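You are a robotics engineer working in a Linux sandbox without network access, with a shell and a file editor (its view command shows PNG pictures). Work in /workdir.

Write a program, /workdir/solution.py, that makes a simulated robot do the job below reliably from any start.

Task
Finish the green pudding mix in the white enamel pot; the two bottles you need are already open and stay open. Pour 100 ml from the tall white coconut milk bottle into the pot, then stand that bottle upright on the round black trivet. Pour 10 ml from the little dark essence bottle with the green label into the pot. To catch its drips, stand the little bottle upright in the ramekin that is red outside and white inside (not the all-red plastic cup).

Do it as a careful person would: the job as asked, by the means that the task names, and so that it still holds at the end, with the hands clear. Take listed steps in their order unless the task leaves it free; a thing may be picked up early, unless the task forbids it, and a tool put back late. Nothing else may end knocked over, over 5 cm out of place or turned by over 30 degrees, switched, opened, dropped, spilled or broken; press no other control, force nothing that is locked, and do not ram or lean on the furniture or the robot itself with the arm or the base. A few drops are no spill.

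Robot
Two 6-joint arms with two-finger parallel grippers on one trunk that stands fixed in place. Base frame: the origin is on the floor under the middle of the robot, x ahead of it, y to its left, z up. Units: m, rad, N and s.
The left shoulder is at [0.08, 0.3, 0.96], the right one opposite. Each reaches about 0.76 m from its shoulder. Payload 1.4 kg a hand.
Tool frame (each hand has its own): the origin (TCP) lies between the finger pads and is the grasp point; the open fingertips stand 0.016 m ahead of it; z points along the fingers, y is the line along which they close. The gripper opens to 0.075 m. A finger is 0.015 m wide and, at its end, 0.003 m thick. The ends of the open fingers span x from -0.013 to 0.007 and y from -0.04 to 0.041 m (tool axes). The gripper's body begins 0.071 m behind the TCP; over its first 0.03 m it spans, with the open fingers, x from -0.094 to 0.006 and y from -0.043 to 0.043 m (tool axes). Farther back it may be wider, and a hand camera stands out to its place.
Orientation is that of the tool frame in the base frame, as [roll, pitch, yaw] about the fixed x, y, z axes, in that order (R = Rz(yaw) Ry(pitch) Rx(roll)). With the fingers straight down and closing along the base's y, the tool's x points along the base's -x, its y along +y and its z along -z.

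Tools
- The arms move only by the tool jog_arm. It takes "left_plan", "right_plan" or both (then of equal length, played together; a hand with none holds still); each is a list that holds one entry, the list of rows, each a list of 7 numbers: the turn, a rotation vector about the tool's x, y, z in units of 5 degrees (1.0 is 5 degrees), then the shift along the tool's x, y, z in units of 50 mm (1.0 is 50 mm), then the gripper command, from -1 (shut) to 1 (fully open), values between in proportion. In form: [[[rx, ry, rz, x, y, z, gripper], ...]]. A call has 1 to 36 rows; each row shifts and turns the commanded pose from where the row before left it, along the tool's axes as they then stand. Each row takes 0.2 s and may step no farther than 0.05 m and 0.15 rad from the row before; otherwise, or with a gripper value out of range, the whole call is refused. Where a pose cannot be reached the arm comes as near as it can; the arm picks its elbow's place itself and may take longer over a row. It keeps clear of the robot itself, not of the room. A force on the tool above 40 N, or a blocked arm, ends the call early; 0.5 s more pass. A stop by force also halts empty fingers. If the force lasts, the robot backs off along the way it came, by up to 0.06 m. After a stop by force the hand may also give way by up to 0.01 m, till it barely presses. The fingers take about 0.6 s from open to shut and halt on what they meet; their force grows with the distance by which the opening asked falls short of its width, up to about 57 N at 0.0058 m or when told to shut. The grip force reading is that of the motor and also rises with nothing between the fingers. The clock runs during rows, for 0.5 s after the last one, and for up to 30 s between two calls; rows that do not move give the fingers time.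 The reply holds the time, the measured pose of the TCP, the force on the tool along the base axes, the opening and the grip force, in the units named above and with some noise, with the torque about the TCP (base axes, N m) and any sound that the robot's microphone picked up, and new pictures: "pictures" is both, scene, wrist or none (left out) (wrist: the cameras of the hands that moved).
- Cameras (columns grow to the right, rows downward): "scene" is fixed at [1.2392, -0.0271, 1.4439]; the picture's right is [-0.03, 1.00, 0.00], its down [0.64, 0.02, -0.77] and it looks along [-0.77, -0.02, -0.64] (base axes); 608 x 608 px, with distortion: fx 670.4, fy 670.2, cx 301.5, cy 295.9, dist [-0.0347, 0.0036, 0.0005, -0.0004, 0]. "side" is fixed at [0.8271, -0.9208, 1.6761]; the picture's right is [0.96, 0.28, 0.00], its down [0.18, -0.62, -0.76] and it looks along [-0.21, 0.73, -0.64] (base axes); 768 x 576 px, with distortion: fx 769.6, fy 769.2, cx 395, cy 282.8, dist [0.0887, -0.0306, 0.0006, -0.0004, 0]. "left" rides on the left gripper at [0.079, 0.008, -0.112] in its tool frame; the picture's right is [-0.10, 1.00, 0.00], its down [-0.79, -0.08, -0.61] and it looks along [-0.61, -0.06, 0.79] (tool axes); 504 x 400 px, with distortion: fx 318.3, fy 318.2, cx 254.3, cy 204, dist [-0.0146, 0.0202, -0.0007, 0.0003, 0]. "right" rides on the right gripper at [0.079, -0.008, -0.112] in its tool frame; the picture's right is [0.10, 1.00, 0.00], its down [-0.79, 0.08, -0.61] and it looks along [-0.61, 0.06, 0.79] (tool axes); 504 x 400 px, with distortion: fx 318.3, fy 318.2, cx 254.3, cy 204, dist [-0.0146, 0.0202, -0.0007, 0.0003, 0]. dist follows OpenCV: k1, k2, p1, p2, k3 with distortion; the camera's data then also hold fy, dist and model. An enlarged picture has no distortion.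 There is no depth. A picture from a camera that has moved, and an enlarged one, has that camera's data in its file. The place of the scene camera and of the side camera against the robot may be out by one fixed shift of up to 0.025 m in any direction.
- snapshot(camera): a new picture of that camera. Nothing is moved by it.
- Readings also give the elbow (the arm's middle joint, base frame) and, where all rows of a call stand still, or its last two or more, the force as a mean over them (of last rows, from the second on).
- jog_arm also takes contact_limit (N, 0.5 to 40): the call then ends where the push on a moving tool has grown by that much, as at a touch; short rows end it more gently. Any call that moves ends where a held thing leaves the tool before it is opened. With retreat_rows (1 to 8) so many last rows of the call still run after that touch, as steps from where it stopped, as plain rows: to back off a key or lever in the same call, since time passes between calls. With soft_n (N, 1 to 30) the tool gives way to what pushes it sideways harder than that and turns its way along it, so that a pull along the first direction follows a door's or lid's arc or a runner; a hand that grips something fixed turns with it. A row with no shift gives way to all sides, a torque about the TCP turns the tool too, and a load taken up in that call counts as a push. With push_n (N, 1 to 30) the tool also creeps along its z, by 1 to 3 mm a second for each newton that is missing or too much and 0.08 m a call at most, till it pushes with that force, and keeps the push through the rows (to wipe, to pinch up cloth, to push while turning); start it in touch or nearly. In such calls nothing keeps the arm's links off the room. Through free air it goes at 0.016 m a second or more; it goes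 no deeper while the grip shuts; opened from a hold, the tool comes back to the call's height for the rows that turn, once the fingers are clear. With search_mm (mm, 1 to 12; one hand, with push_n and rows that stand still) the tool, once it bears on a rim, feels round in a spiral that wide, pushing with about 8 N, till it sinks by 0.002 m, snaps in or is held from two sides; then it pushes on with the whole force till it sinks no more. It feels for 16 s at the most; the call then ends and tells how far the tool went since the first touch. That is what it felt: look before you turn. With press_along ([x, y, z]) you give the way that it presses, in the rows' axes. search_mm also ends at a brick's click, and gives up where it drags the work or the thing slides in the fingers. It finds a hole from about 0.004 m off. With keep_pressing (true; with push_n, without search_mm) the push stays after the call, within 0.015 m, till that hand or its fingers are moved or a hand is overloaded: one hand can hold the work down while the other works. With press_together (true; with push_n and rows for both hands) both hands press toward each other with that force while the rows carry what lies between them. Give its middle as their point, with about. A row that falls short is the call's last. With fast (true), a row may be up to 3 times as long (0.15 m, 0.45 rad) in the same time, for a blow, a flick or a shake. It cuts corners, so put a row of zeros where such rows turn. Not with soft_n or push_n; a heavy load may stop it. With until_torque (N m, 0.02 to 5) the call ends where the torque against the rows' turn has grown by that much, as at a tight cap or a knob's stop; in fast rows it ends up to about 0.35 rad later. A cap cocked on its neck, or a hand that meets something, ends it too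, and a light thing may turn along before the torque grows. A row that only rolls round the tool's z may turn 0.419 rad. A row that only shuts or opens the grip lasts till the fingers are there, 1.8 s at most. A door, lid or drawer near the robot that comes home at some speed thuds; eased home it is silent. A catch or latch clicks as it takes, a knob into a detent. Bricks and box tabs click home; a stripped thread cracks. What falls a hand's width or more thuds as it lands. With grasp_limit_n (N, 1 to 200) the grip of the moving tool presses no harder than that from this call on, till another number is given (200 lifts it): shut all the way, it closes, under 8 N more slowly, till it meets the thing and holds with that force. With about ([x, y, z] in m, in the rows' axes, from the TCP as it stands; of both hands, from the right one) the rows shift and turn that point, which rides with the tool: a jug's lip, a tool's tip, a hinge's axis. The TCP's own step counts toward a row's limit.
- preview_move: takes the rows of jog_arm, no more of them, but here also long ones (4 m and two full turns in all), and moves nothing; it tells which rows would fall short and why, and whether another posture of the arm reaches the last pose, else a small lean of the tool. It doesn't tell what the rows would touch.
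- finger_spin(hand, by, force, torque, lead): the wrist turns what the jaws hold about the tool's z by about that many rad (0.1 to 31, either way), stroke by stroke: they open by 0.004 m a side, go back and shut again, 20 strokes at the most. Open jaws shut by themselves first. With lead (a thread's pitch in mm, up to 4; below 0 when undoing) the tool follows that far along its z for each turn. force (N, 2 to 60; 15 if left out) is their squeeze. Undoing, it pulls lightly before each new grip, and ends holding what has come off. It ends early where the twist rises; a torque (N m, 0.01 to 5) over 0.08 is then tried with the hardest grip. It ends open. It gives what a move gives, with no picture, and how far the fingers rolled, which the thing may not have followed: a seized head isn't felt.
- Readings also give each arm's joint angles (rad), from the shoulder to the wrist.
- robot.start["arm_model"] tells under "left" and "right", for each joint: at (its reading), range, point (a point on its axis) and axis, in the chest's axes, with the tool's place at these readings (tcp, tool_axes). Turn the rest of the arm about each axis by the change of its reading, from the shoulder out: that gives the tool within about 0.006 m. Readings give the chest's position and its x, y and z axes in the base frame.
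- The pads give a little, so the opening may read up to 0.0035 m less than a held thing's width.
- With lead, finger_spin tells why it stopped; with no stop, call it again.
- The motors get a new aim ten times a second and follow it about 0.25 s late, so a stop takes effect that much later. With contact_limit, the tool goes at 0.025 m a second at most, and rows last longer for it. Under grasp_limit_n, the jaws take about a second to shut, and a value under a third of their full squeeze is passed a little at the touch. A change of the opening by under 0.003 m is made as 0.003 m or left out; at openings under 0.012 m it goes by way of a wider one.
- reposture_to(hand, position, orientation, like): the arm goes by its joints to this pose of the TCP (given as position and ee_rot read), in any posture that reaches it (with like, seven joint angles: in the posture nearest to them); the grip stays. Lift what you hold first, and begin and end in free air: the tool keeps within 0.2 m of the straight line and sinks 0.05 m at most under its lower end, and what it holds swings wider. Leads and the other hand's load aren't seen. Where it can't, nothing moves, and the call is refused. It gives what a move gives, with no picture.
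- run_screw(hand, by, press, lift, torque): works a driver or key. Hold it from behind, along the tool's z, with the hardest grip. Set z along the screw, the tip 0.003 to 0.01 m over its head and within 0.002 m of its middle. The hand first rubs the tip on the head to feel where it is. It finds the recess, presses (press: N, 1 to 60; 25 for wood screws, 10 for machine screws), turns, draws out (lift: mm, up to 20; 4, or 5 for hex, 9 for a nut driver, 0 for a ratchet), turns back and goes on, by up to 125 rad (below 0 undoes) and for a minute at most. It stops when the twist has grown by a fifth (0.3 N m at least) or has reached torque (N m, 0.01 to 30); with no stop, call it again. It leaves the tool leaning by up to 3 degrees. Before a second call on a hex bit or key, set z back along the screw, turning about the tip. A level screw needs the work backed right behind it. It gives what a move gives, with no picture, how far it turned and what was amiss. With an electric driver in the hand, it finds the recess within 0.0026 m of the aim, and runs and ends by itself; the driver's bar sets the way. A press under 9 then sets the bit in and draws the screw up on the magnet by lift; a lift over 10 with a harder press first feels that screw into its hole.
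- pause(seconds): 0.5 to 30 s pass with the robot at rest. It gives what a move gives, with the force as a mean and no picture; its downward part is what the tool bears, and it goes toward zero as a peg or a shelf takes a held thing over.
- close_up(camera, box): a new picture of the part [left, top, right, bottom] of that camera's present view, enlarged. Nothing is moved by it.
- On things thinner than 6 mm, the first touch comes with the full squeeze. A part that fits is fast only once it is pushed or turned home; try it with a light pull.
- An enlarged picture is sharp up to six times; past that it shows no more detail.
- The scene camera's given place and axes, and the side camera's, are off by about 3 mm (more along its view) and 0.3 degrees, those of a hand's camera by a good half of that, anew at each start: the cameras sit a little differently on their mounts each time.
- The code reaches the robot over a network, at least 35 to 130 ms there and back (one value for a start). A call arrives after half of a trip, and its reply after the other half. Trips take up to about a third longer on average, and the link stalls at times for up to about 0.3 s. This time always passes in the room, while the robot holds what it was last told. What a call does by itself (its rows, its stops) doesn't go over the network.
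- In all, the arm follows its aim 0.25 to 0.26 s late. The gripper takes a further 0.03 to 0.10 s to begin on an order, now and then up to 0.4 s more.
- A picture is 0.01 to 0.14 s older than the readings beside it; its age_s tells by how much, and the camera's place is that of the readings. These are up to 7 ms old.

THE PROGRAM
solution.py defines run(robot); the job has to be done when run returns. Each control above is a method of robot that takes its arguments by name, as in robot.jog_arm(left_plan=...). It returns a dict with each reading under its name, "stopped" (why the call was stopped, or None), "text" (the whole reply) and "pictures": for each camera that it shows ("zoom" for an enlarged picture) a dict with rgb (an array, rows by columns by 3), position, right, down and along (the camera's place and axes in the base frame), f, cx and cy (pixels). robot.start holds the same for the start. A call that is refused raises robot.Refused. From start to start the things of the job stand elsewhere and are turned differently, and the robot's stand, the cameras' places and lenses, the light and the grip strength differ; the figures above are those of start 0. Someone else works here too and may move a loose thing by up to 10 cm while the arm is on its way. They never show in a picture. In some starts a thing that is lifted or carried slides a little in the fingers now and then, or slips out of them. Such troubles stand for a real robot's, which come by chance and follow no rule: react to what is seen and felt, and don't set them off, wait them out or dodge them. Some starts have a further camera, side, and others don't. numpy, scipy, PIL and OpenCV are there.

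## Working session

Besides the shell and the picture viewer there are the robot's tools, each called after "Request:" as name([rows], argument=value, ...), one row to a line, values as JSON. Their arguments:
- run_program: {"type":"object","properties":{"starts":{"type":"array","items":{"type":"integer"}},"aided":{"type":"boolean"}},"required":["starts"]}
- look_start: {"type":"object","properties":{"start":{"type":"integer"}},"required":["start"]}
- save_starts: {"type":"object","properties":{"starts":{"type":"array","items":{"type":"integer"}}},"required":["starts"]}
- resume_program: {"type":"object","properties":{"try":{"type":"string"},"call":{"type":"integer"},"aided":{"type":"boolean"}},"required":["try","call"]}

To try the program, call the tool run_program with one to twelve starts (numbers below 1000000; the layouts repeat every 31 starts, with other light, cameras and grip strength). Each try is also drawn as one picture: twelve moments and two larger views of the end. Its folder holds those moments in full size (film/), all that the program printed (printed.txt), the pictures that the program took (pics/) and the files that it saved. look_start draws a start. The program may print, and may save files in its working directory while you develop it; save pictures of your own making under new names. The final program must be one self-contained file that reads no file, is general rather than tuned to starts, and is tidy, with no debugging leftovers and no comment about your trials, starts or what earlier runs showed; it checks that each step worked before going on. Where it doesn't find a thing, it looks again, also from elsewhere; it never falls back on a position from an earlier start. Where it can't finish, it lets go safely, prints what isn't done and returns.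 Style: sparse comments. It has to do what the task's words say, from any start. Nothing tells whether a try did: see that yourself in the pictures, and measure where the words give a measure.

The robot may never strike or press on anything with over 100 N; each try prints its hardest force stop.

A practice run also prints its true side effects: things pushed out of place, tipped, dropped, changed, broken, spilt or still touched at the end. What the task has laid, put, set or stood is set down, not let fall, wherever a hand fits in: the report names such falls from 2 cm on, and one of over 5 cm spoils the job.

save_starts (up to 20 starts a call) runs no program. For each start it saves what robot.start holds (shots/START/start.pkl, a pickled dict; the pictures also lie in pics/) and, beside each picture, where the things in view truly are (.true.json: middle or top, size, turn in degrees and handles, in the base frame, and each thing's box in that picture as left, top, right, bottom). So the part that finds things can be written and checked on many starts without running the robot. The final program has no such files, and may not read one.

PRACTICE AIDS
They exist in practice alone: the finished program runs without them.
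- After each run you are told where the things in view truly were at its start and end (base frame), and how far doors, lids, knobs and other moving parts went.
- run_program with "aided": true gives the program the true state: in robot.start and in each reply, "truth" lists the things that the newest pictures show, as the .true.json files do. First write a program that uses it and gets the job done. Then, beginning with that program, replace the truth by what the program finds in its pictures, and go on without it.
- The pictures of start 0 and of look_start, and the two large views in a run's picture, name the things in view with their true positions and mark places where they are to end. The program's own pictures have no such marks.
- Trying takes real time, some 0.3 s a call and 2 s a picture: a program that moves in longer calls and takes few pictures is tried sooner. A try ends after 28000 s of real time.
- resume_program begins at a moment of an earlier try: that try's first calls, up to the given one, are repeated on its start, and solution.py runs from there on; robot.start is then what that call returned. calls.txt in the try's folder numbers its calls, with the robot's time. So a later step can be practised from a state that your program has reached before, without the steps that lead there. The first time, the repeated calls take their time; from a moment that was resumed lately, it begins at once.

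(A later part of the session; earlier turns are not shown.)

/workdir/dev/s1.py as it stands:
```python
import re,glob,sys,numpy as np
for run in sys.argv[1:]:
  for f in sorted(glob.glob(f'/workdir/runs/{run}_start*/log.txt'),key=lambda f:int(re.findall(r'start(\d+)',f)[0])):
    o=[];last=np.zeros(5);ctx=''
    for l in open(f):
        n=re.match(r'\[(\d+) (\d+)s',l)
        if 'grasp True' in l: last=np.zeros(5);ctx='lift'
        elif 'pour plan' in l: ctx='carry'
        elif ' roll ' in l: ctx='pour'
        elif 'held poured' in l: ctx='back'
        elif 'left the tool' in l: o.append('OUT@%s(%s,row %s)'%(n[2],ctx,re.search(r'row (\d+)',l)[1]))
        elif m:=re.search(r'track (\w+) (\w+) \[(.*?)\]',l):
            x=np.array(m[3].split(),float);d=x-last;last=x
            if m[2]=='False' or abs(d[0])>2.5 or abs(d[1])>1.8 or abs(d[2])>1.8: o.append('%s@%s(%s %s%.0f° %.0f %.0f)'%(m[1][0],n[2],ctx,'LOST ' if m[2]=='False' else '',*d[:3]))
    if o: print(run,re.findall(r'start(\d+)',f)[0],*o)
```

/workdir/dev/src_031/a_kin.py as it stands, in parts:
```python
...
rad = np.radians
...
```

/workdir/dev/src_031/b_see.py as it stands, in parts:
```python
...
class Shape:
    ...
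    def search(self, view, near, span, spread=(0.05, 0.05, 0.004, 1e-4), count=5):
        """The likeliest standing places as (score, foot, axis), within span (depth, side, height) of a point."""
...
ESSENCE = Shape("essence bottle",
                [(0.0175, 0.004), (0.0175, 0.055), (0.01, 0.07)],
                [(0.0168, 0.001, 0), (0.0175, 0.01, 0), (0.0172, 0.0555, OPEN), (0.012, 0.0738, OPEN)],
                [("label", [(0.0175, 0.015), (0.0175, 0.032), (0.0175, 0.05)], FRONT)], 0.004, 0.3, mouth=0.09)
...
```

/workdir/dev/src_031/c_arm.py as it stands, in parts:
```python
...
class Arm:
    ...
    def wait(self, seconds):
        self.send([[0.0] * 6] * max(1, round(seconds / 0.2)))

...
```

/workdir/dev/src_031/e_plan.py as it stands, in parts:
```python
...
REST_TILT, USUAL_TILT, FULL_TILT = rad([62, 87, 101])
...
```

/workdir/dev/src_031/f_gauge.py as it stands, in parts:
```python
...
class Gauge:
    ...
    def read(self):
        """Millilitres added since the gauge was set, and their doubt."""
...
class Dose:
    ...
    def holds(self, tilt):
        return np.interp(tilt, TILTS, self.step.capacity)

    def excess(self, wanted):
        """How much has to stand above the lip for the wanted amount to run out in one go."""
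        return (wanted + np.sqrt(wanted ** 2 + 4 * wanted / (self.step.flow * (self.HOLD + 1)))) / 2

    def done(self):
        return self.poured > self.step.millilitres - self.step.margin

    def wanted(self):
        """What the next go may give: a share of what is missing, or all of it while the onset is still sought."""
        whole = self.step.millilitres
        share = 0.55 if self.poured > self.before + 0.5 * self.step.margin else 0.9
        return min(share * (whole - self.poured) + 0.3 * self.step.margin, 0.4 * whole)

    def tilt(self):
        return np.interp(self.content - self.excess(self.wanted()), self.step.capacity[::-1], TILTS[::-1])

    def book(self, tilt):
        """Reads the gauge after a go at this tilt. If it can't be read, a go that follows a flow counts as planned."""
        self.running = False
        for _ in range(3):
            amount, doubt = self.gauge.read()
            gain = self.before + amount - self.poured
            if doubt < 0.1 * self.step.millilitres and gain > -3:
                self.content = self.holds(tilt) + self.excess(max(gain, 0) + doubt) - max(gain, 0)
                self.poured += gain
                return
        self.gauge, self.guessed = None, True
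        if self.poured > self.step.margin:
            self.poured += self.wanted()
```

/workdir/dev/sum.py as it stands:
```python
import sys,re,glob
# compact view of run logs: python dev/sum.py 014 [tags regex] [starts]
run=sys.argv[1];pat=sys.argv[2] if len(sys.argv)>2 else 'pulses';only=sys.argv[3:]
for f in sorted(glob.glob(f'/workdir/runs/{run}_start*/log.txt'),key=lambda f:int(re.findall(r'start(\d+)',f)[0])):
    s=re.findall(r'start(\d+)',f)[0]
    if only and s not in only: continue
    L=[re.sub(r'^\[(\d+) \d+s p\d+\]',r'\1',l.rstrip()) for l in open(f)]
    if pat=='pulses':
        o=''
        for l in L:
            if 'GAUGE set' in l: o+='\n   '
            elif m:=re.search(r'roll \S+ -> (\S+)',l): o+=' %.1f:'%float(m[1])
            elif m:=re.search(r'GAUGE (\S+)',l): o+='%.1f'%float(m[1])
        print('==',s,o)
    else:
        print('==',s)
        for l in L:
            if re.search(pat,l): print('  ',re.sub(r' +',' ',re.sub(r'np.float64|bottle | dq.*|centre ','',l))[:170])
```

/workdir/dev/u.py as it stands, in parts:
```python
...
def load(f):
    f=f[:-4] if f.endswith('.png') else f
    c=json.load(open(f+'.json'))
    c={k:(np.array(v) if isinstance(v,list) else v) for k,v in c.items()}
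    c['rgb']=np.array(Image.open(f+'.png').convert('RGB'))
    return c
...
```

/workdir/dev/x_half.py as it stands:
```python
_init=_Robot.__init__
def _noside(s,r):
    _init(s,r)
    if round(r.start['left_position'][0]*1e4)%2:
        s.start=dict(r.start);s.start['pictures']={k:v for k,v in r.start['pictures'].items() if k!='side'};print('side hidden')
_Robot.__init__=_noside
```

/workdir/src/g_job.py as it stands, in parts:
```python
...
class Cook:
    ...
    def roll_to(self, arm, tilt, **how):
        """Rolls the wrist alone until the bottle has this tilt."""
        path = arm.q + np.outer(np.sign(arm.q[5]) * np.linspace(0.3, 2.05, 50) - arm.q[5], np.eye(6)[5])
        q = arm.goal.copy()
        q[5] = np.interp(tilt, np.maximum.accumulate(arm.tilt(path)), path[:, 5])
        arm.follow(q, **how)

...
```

```bash
cd /workdir; python dev/sum.py 035 pulses | cut -c1-230; python dev/s1.py 035 | cut -c1-200; for s in 200 205; do grep -A14 FORCED runs/035_start$s/log.txt | grep -E 'FORCED|follow|set_down' | cut -c1-90; done | head -16; grep -c 'set_down False' runs/035_*/log.txt | tr '\n' ' '; grep '!!' runs/035_*/log.txt | cut -c1-150
```

```text
== 200 
    81.7:1.7 84.8:35.3 86.9:73.7 87.4:91.5 87.4:96.6 87.2:97.9
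    79.4:0.0 81.7:0.0 83.8:0.0 86.3:0.2 88.4:4.0 90.4:5.3 91.9:8.5 92.0:8.8 92.6:8.9 92.9:8.9 93.3:10.0 89.5: 99.8: 114.9:
== 201 
    81.8:14.0 84.0:43.9 85.9:78.0 86.1:92.9 85.8:95.8 86.0:98.0
    79.2:-0.0 81.6:-0.0 84.0:0.7 86.0:4.5 87.7:7.6 88.5:7.6 89.3:7.6 90.2:11.7 89.7: 99.8: 113.0:
== 202 
    82.2:10.1 84.8:42.8 86.0:64.0 86.1:82.3 85.5:85.8 86.4:98.8
    79.4:-0.1
    79.2:0.0 81.4:-0.0 83.5:0.0 86.0:4.3 87.6:5.3 89.1:9.2 89.3:9.6 89.5:9.6 89.8: 100.3: 115.1:
== 203 
    82.0:6.8 84.9:41.1 86.2:70.3 87.0:88.7 86.9:93.9 87.2:98.4
    79.3:-0.0 81.9:0.0 84.1:-0.0 86.3:3.0 88.5:5.9 89.6:6.1 90.9:8.3 91.5:9.2 91.8:10.1 89.9: 99.7: 114.1:
== 204 
    81.8:0.1 85.1:1.1 88.4:39.2 89.6:69.4 90.4:87.9 90.4:95.8 90.0:97.8
    79.4:-0.0 81.5:-0.1 83.9:-0.1 86.3:3.6 88.2:7.2 89.2:7.4
    82.5:-0.0 83.9:-0.1
    82.5:0.1 83.7:0.1 85.2:0.1 86.7:0.1 88.2:0.0 89.9:1.0 90.3:1.3 91.0:3.2 90.3: 100.1: 113.2:
== 205 
    82.1:4.0 84.6:37.4 86.6:74.0 87.1:90.9 86.8:96.6 86.7:98.6
    79.2:0.0 81.5:0.0 83.9:-0.0 86.2:0.0 89.0:5.2 90.1:7.8 90.6:7.9 90.1:9.5 89.9:10.5 89.4: 99.8: 114.7:
== 206 
    81.9:0.8 85.0:28.8 87.4:70.5 87.8:88.2 87.9:95.1 87.8:97.8
    79.6:0.0 81.9:-0.0 84.2:-0.1 86.2:3.1 88.5:6.6 89.1:7.3 90.1:8.6 89.9:8.6 90.5:8.6 91.2:8.6 91.8:10.3 88.9: 99.7: 117.2:
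== 207 
    82.0:-0.1 85.0:1.2 88.4:39.6 89.8:71.6 90.1:84.9 90.4:93.0 90.2:94.4 90.6:99.4
    79.4:-0.1 81.7:0.0 83.8:0.7 85.2:6.2 86.6:6.2
    82.4:0.1 84.2:0.0 85.2:0.1 87.2:0.2 89.1:0.6
    82.3:0.0 83.9:-0.0 85.5:0.1 87.6:-0.0 89.3:1.8 89.7:2.4 89.6:2.9 89.7: 100.1: 114.3:
== 208 
    82.1:0.3 85.0:1.7 88.1:35.5 90.2:71.1 90.7:91.4 90.3:95.5 90.6:97.5 90.5:100.3
    79.4:-0.0 81.5:-0.0 83.8:2.1 85.9:6.1 86.8:7.5 87.6:8.7 88.0:9.2 88.1:9.9 89.0: 99.9: 114.8:
== 209 
    81.5:-0.1 84.9:6.0 88.1:53.2 89.1:79.4 89.6:96.5 89.1:100.1
    79.3:0.0 81.5:0.0 83.9:0.0 86.2:1.4 88.3:6.5 89.2:7.1 90.5:8.2 91.0:10.8 89.5: 99.9: 117.4:
== 210 
    81.5:0.1 84.8:14.2 87.1:49.2 88.6:78.1 88.9:91.7 88.7:95.7 88.7:97.1 89.0:101.0
    79.6:0.0 81.7:0.0 84.2:0.9 86.2:2.2 88.3:7.2 89.1:7.2 90.1:9.6 89.2: 99.5: 113.9:
== 211 
    81.7:3.5 84.4:40.2 86.3:77.5 86.6:93.0 86.3:95.0 86.6:98.7
    79.4:-0.0 81.7:0.0 83.5:-0.1 86.0:2.5 88.0:6.3 89.1:6.7 90.2:8.7 90.7:9.2 90.7:9.7 89.7: 99.7: 110.8:
035 201 m@113(pour 4° -1 -2) e@207(lift 1° 20 -2) e@210(lift -1° -20 2)
035 202 m@108(carry 2° 3 -0) m@142(pour 3° 0 1) m@153(pour 4° 3 -1) m@183(back -1° 2 -1) e@235(lift -3° 3 -0) e@288(pour 5° -2 1) e@294(back -8° 2 -1) e@343(carry 3° -1 -1) e@430(pour 2° 0 4)
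035 204 m@49(lift 2° 1 -2) OUT@243(lift,row 8) e@311(lift 7° 2 -3) e@314(lift -15° -2 7) e@420(pour 7° -4 10) e@428(carry -7° 4 -9) e@450(pour 5° -2 4) e@457(carry -5° 2 -5)
035 205 e@314(pour 4° -0 -0)
035 206 e@266(carry 2° -2 1)
035 207 e@238(lift -1° 1 -3) e@310(pour 2° 1 -2) e@332(pour 3° 3 -3) e@338(back -2° -5 5) e@406(pour 2° -1 3) e@438(pour 3° -1 5) e@445(carry -5° 2 -8)
035 210 m@211(back 1° 3 -2)
[34 45s p27] FORCED loose
[35 47s p27]   follow r {'free': False, 'pace': 0.5} lag 30.3 p [ 0.713 -0.095  0.903] err
[37 51s p28]   follow r {'free': False, 'pace': 0.12, 'mass': 0.0} lag 3.4 p [ 0.709 -0.09
[38 53s p28]   follow r {'free': False, 'pace': 0.12, 'mass': 0.0} lag 3.3 p [ 0.712 -0.09
[39 54s p28]   follow r {'free': False, 'pace': 0.5} lag 10.9 p [ 0.713 -0.095  0.878] err
[41 57s p28]   follow r {'pace': 0.4} lag 10.2 p [ 0.671 -0.104  0.889] err [ 1.3 -1.6  0.
[42 59s p28]   follow r {} lag 8.2 p [ 0.634 -0.108  0.922] err [-2.   0.4 -1.3] dq [ 0.7 
[42 59s p28] set_down True droop 17.2
[177 212s p125] FORCED loose
[178 215s p125]   follow l {'free': False, 'pace': 0.5} lag 4.5 p [0.356 0.141 0.831] err 
[180 218s p126]   follow l {'free': False, 'pace': 0.12, 'mass': 0.0} lag 7.7 p [0.359 0.1
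[181 219s p126]   follow l {'free': False, 'pace': 0.12, 'mass': 0.0} lag 11.3 p [0.365 0.
[182 221s p126]   follow l {'free': False, 'pace': 0.5} lag 1.9 p [0.361 0.138 0.819] err 
[184 224s p126]   follow l {'pace': 0.4} lag 1.6 p [0.327 0.162 0.84 ] err [-3.   1.2 -2.6
[185 225s p126]   follow l {} lag 4.6 p [0.306 0.177 0.887] err [ 0.1 -0.1  1. ] dq [-1.5 
[185 225s p126] set_down True droop 15.9
runs/035_start200/log.txt:0 runs/035_start201/log.txt:0 runs/035_start202/log.txt:0 runs/035_start203/log.txt:0 runs/035_start204/log.txt:0 runs/035_start205/log.txt:0 runs/035_start206/log.txt:0 runs/035_start207/log.txt:0 runs/035_start208/log.txt:0 runs/035_start209/log.txt:0 runs/035_start210/log.txt:0 runs/035_start211/log.txt:0 runs/035_start203/log.txt:[66 98s p45] !! stopped in row 6 (right hand): the arm was blocked; the commanded pose is now the measured one []
runs/035_start204/log.txt:[199 243s p138] !! stopped in row 8 (left hand): the held thing left the tool; the commanded pose is now the measured one []
```

```bash
cd /workdir && awk '/grasp True/{n++} n>=4' runs/035_start201/log.txt | grep -E 'track|roll|GAUGE|follow|pour plan' | cut -c1-210 | sed -n '3,64p' | sed -e "s/{.*}//" -e 's/lag .* dq/dq/' -e 's/q3 .*//' ; cat dev/e2.py | head -40
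```

```text
[211 246s p144] pour plan [ 0.313  1.068  0.808  0.281  2.098 -1.021] cost 0.36 hidden 0.00 mouth [-22.9  28.2 192.2]
[212 250s p144]   follow l  dq [ -2.3  -8.8   1.2   7.6 -10.7   4.1] trim [-1.3  6.4 -6.8 -6.2  4.9 -5.5] 
[213 252s p144]   follow l  dq [ -2.5   4.   -3.7 -13.3   4.1  -5.7] trim [ 1.2  2.4 -3.1  7.1  0.8  0.2] 
[214 253s p144]   follow l  dq [ 0.5  0.7  2.  -4.6  1.5  0. ] trim [ 1.2  2.4 -3.1  7.1  0.8  0.2] 
[215 254s p145] track esse True [ 0.9  0.6 -1.2 -0.8  2.3] match 0.97
[223 254s p153] GAUGE set 6
[224 259s p153]   follow l  dq [-0.3 -2.2  3.6  1.   1.6  4.5] trim [ 1.5  4.6 -6.7  6.  -0.
[224 259s p153] roll 79.3 -> 79.17
[225 263s p153]   follow l  dq [-0.6  2.  -3.4  4.1  0.3 -9.8] trim [ 1.5  4.6 -6.7  6.  -0.8 -4.3] 
[226 264s p154] track esse True [ 0.6  0.8 -0.5 -1.1  3.1] match 0.96
[232 264s p160] GAUGE -0.02 +- 0.06
[233 269s p160]   follow l  dq [-0.1  3.1 -5.9  0.8  1.9 -0.6] trim [ 1.6  1.6 -0.8  5.2 -2.7 -
[233 269s p160] roll 81.5 -> 81.58
[234 273s p160]   follow l  dq [-1.   2.6 -8.2  9.3 -1.8 -4.3] trim [ 1.6  1.6 -0.8  5.2 -2.7 -3.7] 
[235 274s p161] track esse True [ 0.6  0.7 -0.7 -1.4  3.1] match 0.96
[241 274s p167] GAUGE -0.02 +- 0.06
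[242 278s p167]   follow l  dq [-1.  -0.2 -1.8 -0.6 -0.2 -3. ] trim [ 2.6  1.7  1.1  5.8 -2.5 -
[242 278s p167] roll 83.8 -> 84.01
[243 283s p167]   follow l  dq [ 0.4  0.9 -8.8 11.  -0.2 -4.1] trim [ 2.6  1.7  1.1  5.8 -2.5 -0.7] 
[244 284s p168] track esse True [ 0.7  0.7 -0.3 -1.1  3.2] match 0.96
[250 284s p174] GAUGE 0.68 +- 0.07
[251 289s p174]   follow l  dq [-0.5  0.1 10.7 -7.2 -0.5  5.1] trim [ 3.1  1.7 -9.7 13.  -2.
[251 289s p174] roll 86.2 -> 85.98
[252 293s p174]   follow l  dq [ -0.8  -1.1   0.9   3.5  -2.3 -12.8] trim [ 3.1  1.7 -9.7 13.  -2.  -5.8] 
[253 294s p175] track esse True [ 0.6  0.  -0.2 -1.1  3. ] match 0.96
[259 294s p181] GAUGE 4.53 +- 0.07
[260 299s p181]   follow l  dq [-0.2  2.2 -3.9  5.7 -1.9  1.1] trim [ 3.3 -0.5 -5.8  7.3 -0.
[260 299s p181] roll 87.7 -> 87.65
[261 304s p181]   follow l  dq [ -0.5   2.6 -12.6   9.7   1.  -10.7] trim [ 3.3 -0.5 -5.8  7.3 -0.1 -6.9] 
[262 305s p182] track esse True [ 0.6  0.4 -0.5 -1.4  3.1] match 0.95
[268 305s p188] GAUGE 7.58 +- 0.14
[269 310s p188]   follow l  dq [-0.1  1.4  0.2  0.7  0.4 -5.7] trim [ 3.3 -1.9 -6.   6.6 -0.
[269 310s p188] roll 88.3 -> 88.52
[270 314s p188]   follow l  dq [ 0.3  0.2 -2.2  3.9  0.9 -5.8] trim [ 3.3 -1.9 -6.   6.6 -0.4 -1.2] 
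[271 315s p189] track esse True [ 0.5  0.4 -0.5 -1.2  3.7] match 0.96
[277 315s p195] GAUGE 7.62 +- 0.11
[278 320s p195]   follow l  dq [-0.5 -1.1  2.7 -0.8  0.5  4.2] trim [ 3.8 -0.8 -8.7  7.3 -0.
[278 320s p195] roll 89.4 -> 89.28
[279 325s p195]   follow l  dq [  0.7  -1.5  12.1 -11.6   0.9  -9.3] trim [ 3.8 -0.8 -8.7  7.3 -0.9 -5.5] 
[280 326s p196] track esse True [ 0.5  0.7 -0.9 -1.1  3.7] match 0.96
[286 326s p202] GAUGE 7.57 +- 0.14
[287 331s p202]   follow l  dq [ 0.8 -1.6  4.1 -8.8  0.7  1.5] trim [  3.1   0.8 -12.8  16.1
[287 331s p202] roll 90.2 -> 90.15
[288 336s p202]   follow l  dq [-0.6  0.5 -5.3  4.5 -1.1 -9.6] trim [  3.1   0.8 -12.8  16.1  -1.5  -6.9] 
[289 337s p203] track esse True [ 0.6  0.4 -0.2 -1.2  3. ] match 0.96
[295 337s p209] GAUGE 11.72 +- 0.13
[296 337s p210] pour plan [ 0.243  0.236  2.605 -1.391  1.616 -0.914] cost 2.16 hidden 0.00 mouth [-16.3  32.3 196.2]
[297 342s p210]   follow l  dq [  5.9  -2.1 -12.9  25.1   2.9  -6.7] trim [-2.9  2.9  0.1 -9.  -4.5 -0.2] 
[298 346s p210]   follow l  dq [ -9.    4.6  -1.   -0.1 -10.    5.3] trim [ 6.1 -1.6  1.1 -
[298 346s p210] roll 90.0 -> 89.70
[299 349s p210]   follow l  dq [ 2.8 -0.6  0.9  4.3  3.   1.6] trim [  3.4  -1.    0.2 -13.
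[299 349s p210] roll 100.0 -> 99.77
[300 352s p210]   follow l  dq [-1.6  1.3 -1.2 -1.7 -1.7 13.3] trim [  5.   -2.4   1.5 -11.
[300 352s p210] roll 130.0 -> 112.96
import pickle,numpy as np
from scipy import optimize
D=pickle.load(open('/workdir/dev/ess.pkl','rb'))
def sim(t,on,s,k,n,c=0):
    g=0;o=[]
    for x in t:
        head=s*(x-on)+c*(x-on)**2-g
        if head>0:
            e=head
            for _ in range(10): e-=min(e,k*e**n/10)
            g+=head-e
        o.append(g)
    return np.array(o)
K=list(D)
def res(x,split=False):
    r=[sim(D[k][:,0],x[4+i],*x[:4])-D[k][:,1] for i,k in enumerate(K)]
    return r if split else np.concatenate(r)
on=[np.interp(2,np.maximum.accumulate(D[k][:,1])+1e-6*np.arange(len(D[k])),D[k][:,0])-1.8 for k in K]
f=optimize.least_squares(res,np.r_[1.8,.4,2,0,on]);print(f.x[:4].round(3),np.sqrt(np.mean(f.fun[np.concatenate([D[k][:,1] for k in K])>.4]**2)))
for i,(k,r) in enumerate(zip(K,res(f.x,True))):
    print(k[:3],'%2s'%k[9:],'on %.1f'%f.x[4+i],' '.join('%.1f(%+.1f)'%(g,-e) for g,e in zip(D[k][:,1],r) if g>.4 or e>.2))
```

```bash
cd /workdir && cat > dev/e3.py <<'E'
import glob,re,pickle,numpy as np
np.set_printoptions(precision=2,suppress=True,linewidth=200)
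P=[]
for f in sorted(glob.glob('runs/02[5-9]_*/log.txt')+glob.glob('runs/03[0-9]_*/log.txt')):
    cur=None;sh=None;dq=None;plan=None;tr=None;pul=None
    for l in open(f):
        if '] track' in l:
            sh=l.split('track ')[1][:4];tr=np.array(re.search(r'\[([^\[]*)\] match',l).group(1).split(),float)
        elif 'pour plan' in l: plan=np.array(re.search(r'plan \[(.*?)\]',l).group(1).split(),float)
        elif 'GAUGE set' in l: cur=dict(f=f,sh=sh,plan=plan,rows=[]);P.append(cur)
        elif 'follow' in l and 'dq' in l:
            dq=np.array(re.search(r'dq \[(.*?)\]',l).group(1).split(),float)
        elif '] roll' in l: pul=[*map(float,re.findall(r'[\d.]+',l.split('roll')[1])),*dq]
        elif 'GAUGE' in l and cur and pul:
            g=float(l.split('GAUGE')[1].split()[0]);cur['rows'].append([g,*pul,*tr]);pul=None
for p in P: p['rows']=np.array(p['rows'])
pickle.dump(P,open('dev/pulses.pkl','wb'))
E=[p for p in P if p['sh']=='esse' and len(p['rows'])>3 and p['rows'][-1,0]>8 and np.ptp(p['rows'][:,9])<1.5]
print(len(E))
ex=lambda w:(w+np.sqrt(w*w+4*w/(.37*3)))/2
for p in E[-34:]:
    r=p['rows'];g=np.diff(np.r_[0,r[:,0]]);c=r[:,0]-g+ex(np.maximum(g,0.0))-1.6*(r[:,2]-85)
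    k=r[:,0]>.4
    print(p['f'][5:8],p['f'][14:-8].ljust(3),'q6 %.1f'%p['plan'][5],' '.join(('%.1f' if gi>.25 else '(%.1f)')%(ci-c[k&(g>.25)].max()) for ci,gi in zip(c[k],g[k])),' end %.1f'%r[-1,0])
e=np.array([p['rows'][-1,0] for p in E]);print(np.sort(e).round(1))
E
python dev/e3.py
```

```text
59
029 52  q6 1.1 -1.3 -0.8 0.0 -0.0 (-1.0) (-1.3) -1.3  end 9.7
029 54  q6 -1.1 0.0 -1.0 -1.6 -2.5 -1.9 -1.6  end 9.8
029 55  q6 -1.1 0.0 -0.2 -1.0 -1.4 -1.7 -1.8 -1.4  end 9.6
029 58  q6 -1.1 0.0 -0.8 -0.4 -0.5 -0.0  end 9.7
029 64  q6 -1.1 -0.5 -0.7 0.0 (-1.8) -1.2 (-1.9) -1.0  end 10.0
029 67  q6 1.1 0.0 -0.4 -0.5 -0.3 -0.6  end 9.5
029 70  q6 -1.0 -0.4 0.0 -0.7 -1.1 -0.7 -0.5  end 9.9
029 72  q6 -1.1 0.0 -0.1 -0.4 -1.4 -0.6 (-1.4) -0.2  end 10.2
029 73  q6 -1.1 0.0 -1.2 -1.7 -1.3 -2.1 (-2.6) (-3.3) -2.2  end 10.4
030 104 q6 -1.1 0.0 -1.0 -1.0 -1.3 -1.3  end 9.9
030 106 q6 -1.1 0.0 -0.5 -0.7 -1.0 (-0.8) -0.8  end 10.0
030 44  q6 -1.1 0.0 -1.0 -1.0 -1.4 -0.3  end 10.2
030 45  q6 -1.1 0.0 -0.2 -1.1 -1.5 -2.5 -2.4 -2.4  end 9.8
030 46  q6 1.0 0.0 -1.4 -1.1 -1.1 -1.1  end 9.7
030 60  q6 1.1 -0.4 -1.0 -0.2 -0.6 -0.9 0.0  end 10.2
030 75  q6 -1.1 -0.0 -0.2 -0.1 0.0  end 9.7
030 88  q6 -1.1 -2.6 -1.3 -1.1 0.0  end 10.1
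030 98  q6 1.1 0.0 -0.5 -1.1 -1.1 -1.9 -1.7 (-1.9) -0.7  end 10.2
031 114 q6 0.7 -2.5 0.0 -1.1 -1.5 -0.7 (-1.0)  end 9.5
031 53  q6 -1.1 -1.7 0.0 -0.0 (-0.5) (-0.9) -0.9 (-1.2)  end 9.6
031 57  q6 1.0 0.0 -0.7 -1.3 -0.7 -1.3 -0.9  end 9.7
031 59  q6 1.0 0.0 -1.6 -1.1 -1.4 -1.5 (-1.8)  end 9.6
031 61  q6 1.1 0.0 -1.0 -0.6 (-2.3) -0.9  end 9.6
031 62  q6 1.2 -0.1 0.0 -0.4 -0.0 (-1.4) -0.7  end 10.1
031 63  q6 1.1 -0.1 0.0 (-1.9) -0.9 (-1.6) (-0.9)  end 9.5
031 91  q6 1.1 -1.8 -2.3 -1.0 0.0  end 10.3
035 200 q6 -1.0 0.0 -2.0 -1.1 (-1.5) (-2.3) (-2.8) -1.9  end 10.0
035 201 q6 -1.0 -1.5 -0.5 -0.2 (-2.1) (-3.5) 0.0  end 11.7
035 203 q6 -1.1 0.0 -0.5 (-2.4) -2.0 -2.1 -1.8  end 10.1
035 206 q6 1.0 0.0 -0.2 -0.7 -1.0 (-1.3) (-2.3) (-3.3) -1.8  end 10.3
035 208 q6 1.1 -0.7 -0.1 -0.2 -0.4 -0.6 0.0  end 9.9
035 209 q6 -1.0 -1.9 0.0 -1.2 -1.9 -0.1  end 10.8
035 210 q6 -1.0 0.0 -1.8 -0.1 (-2.0) -0.7  end 9.6
035 211 q6 -1.0 -0.7 0.0 -1.6 -1.2 -1.8 -1.2  end 9.7
[ 9.5  9.5  9.5  9.5  9.5  9.6  9.6  9.6  9.6  9.6  9.6  9.6  9.6  9.6  9.7  9.7  9.7  9.7  9.7  9.7  9.7  9.7  9.7  9.7  9.7  9.8  9.8  9.8  9.8  9.8  9.8  9.9  9.9  9.9 10.  10.  10.  10.  10.
 10.  10.  10.  10.1 10.1 10.1 10.2 10.2 10.2 10.2 10.3 10.3 10.4 10.4 10.5 10.6 10.7 10.8 11.7 11.8]
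```

```bash
cd /workdir && cat > dev/e4.py <<'E'
import pickle,numpy as np
from scipy import optimize
np.set_printoptions(precision=2,suppress=True,linewidth=200)
P=pickle.load(open('dev/pulses.pkl','rb'))
CFG={'esse':(10,.5,34,[52,44,37,28,18,-27],.37,.12),'milk':(100,2.5,350,[502,454,403,313,208,-300],.006,.3)}
T=[60,70,75,80,85,110]
for sh,(whole,margin,full,cap,k,doubt) in CFG.items():
    ex=lambda w:(w+np.sqrt(w*w+4*w/(k*3)))/2
    E=[p['rows'] for p in P if p['sh']==sh and len(p['rows'])>3 and p['rows'][-1,0]>.8*whole and np.ptp(p['rows'][:,9])<1.5]
    X=[];Y=[];own=[]
    for i,r in enumerate(E):
        g=np.diff(np.r_[0,r[:,0]]);m=g>.025*whole
        c=(r[:,0]-g+ex(np.maximum(g,0)))[m];t=r[m,2]
        X.append(t-t.mean());Y.append(c-c.mean())
    s=np.concatenate(X)@np.concatenate(Y)/(np.concatenate(X)@np.concatenate(X))
    sd=np.array([np.sqrt(((y-s*x)**2).sum()/max(len(x)-1,1)) for x,y in zip(X,Y)])
    end=np.array([r[-1,0] for r in E])
    print(sh,len(E),'slope %.2f'%s,'sd pct',np.percentile(sd,[10,50,90,100]),'real end pct',np.percentile(end,[5,50,90,97,100]),'goes',np.mean([len(r) for r in E]).round(1))
    def sim(rng,trust,share2=.55):
        a=rng.choice(sd)*1.35;sl=s*rng.uniform(.85,1.15);on=rng.uniform(82,87) if sh=='esse' else rng.uniform(80,85)
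        poured=true=0;content=full
        for n in range(1,60):
            share=share2 if poured>.5*margin else .9
            w=min(share*(whole-poured)+.3*margin,.4*whole)
            t=np.interp(content-ex(w),cap[::-1],T[::-1])+rng.normal(0,.12)
            e=max(sl*(t-on)+a*rng.uniform(-1.7,1.7)-true,0);true+=e*e*k*3/(1+e*k*3)
            gain=true+rng.normal(0,doubt*.6)-poured
            seen=np.interp(t,T,cap)+ex(max(gain,0)+doubt)-max(gain,0)
            prior=content-max(gain,0)
            content=max(seen,prior+trust*(seen-prior)) if poured>.15*whole else seen
            poured+=gain
            if poured>whole-margin: break
        return true,n
    for trust,share in [(1,.55),(.6,.55),(.4,.55),(.3,.55),(.2,.55),(.4,.7),(.3,.7),(1,.4),(.4,.4)]:
        rng=np.random.default_rng(0);o=np.array([sim(rng,trust,share) for _ in range(3000)])
        print('  trust',trust,'share',share,'end pct',np.percentile(o[:,0],[5,50,90,97,99.5]),'>10%%: %.3f >15%%: %.3f'%((o[:,0]>1.1*whole).mean(),(o[:,0]>1.15*whole).mean()),'goes %.1f max %d'%(o[:,1].mean(),o[:,1].max()))
E
python dev/e4.py
```

```text
esse 59 slope 1.48 sd pct [0.29 0.51 1.01 1.76] real end pct [ 9.53  9.84 10.42 11.   11.79] goes 8.8
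  trust 1 share 0.55 end pct [ 9.51  9.97 10.92 11.67 12.83] >10%: 0.088 >15%: 0.036 goes 8.7 max 14
  trust 0.6 share 0.55 end pct [ 9.49  9.89 10.7  11.32 12.24] >10%: 0.060 >15%: 0.023 goes 9.5 max 16
  trust 0.4 share 0.55 end pct [ 9.48  9.82 10.52 11.01 11.64] >10%: 0.030 >15%: 0.008 goes 10.3 max 20
  trust 0.3 share 0.55 end pct [ 9.48  9.79 10.42 10.85 11.7 ] >10%: 0.020 >15%: 0.007 goes 10.9 max 21
  trust 0.2 share 0.55 end pct [ 9.47  9.75 10.36 10.82 11.64] >10%: 0.020 >15%: 0.006 goes 11.9 max 27
  trust 0.4 share 0.7 end pct [ 9.49  9.88 10.66 11.21 11.97] >10%: 0.048 >15%: 0.016 goes 9.2 max 17
  trust 0.3 share 0.7 end pct [ 9.48  9.85 10.58 11.14 11.93] >10%: 0.040 >15%: 0.012 goes 9.6 max 19
  trust 1 share 0.4 end pct [ 9.49  9.89 10.7  11.29 12.26] >10%: 0.051 >15%: 0.021 goes 10.2 max 16
  trust 0.4 share 0.4 end pct [ 9.46  9.77 10.39 10.88 11.67] >10%: 0.024 >15%: 0.008 goes 12.5 max 24
milk 71 slope 18.84 sd pct [1.22 2.05 3.57 5.49] real end pct [ 97.63  98.83 100.24 100.73 103.17] goes 6.2
  trust 1 share 0.55 end pct [ 97.66  99.12 101.53 103.   104.81] >10%: 0.000 >15%: 0.000 goes 6.7 max 9
  trust 0.6 share 0.55 end pct [ 97.62  98.97 100.97 102.35 104.53] >10%: 0.000 >15%: 0.000 goes 7.1 max 10
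  trust 0.4 share 0.55 end pct [ 97.58  98.78 100.73 101.93 103.63] >10%: 0.000 >15%: 0.000 goes 7.4 max 11
  trust 0.3 share 0.55 end pct [ 97.56  98.66 100.46 101.66 102.88] >10%: 0.000 >15%: 0.000 goes 7.5 max 12
  trust 0.2 share 0.55 end pct [ 97.54  98.57 100.34 101.64 102.92] >10%: 0.000 >15%: 0.000 goes 7.9 max 14
  trust 0.4 share 0.7 end pct [ 97.66  99.09 101.11 102.28 104.3 ] >10%: 0.000 >15%: 0.000 goes 6.3 max 10
  trust 0.3 share 0.7 end pct [ 97.61  99.   101.   102.2  103.91] >10%: 0.000 >15%: 0.000 goes 6.4 max 11
  trust 1 share 0.4 end pct [ 97.61  98.82 100.88 102.18 104.07] >10%: 0.000 >15%: 0.000 goes 8.6 max 12
  trust 0.4 share 0.4 end pct [ 97.53  98.55 100.32 101.52 103.21] >10%: 0.000 >15%: 0.000 goes 9.5 max 15
```

```bash
cd /workdir && python - <<'E'
p='src/f_gauge.py';s=open(p).read()
def rep(old,new):
    global s
    assert s.count(old)==1,old;s=s.replace(old,new)
rep('''    def wanted(self):
''','''    def started(self):
        return self.poured > self.before + 0.5 * self.step.margin

    def wanted(self):
''')
rep('''        whole = self.step.millilitres
        share = 0.55 if self.poured > self.before + 0.5 * self.step.margin else 0.9
''','''        whole, share = self.step.millilitres, 0.55 if self.started() else 0.9
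''')
rep('''                self.content = self.holds(tilt) + self.excess(max(gain, 0) + doubt) - max(gain, 0)
                self.poured += gain
''','''                content = self.holds(tilt) + self.excess(max(gain, 0) + doubt)
                if self.started():
                    # Goes at one tilt differ, so a meagre one counts only in part, lest the next overshoot.
                    content = max(content, (content + 2 * self.content) / 3)
                self.content, self.poured = content - max(gain, 0), self.poured + gain
''')
open(p,'w').write(s)
E
cat dev/x_half.py > dev/x_all.py; cat >> dev/x_all.py <<'E'
_pour1=Cook.pour
def _pour(c,arm,dose,heed):
    _pour1(c,arm,dose,heed)
    if dose.done() and dose.step.bottle is ESSENCE:
        out=['%.2f'%dose.poured]
        for t,w in ((95,3),(100,6),(115,18),(115,18)):
            c.roll_to(arm,rad(t),pace=0.7,wait=1.0);arm.wait(w);tt=np.degrees(arm.tilt())
            c.roll_to(arm,REST_TILT,wait=3.0,free=False);out.append('%.0f:%.2f'%(tt,dose.before+dose.gauge.read()[0]))
        print('ALL',*out)
Cook.pour=_pour
E
dev/build.sh dev dev/x_all.py; python dev/fake.py 3 2>&1 | tail -5
```

```text
1454 solution.py
  File "/workdir/dev/fake.py", line 14, in jog_arm
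    s.P[side]=p,R;s.t+=.5;w=max((r[6]+1)/2*.075,.065 if not _cook[0].standing[MILK] else .034)
                                                            ~~~~~~~~~~~~~~~~~^^^^^^
KeyError: <__main__.Shape object at 0x7f4a31f18ec0>
```

```bash
cd /workdir && sed -i 's/_cook\[0\].standing\[MILK\]/MILK in _cook[0].standing/; s/not MILK in _cook\[0\].standing/MILK not in _cook[0].standing/' dev/fake.py && timeout 500 python dev/fake.py 3 2>&1 | tail -5
```

```text
3 ALL 10.00 95:12.50 100:15.00 103:17.50 103:20.00
Measured: 100.0 of 100 ml poured from the milk bottle
Measured: 10.0 of 10 ml poured from the essence bottle
```

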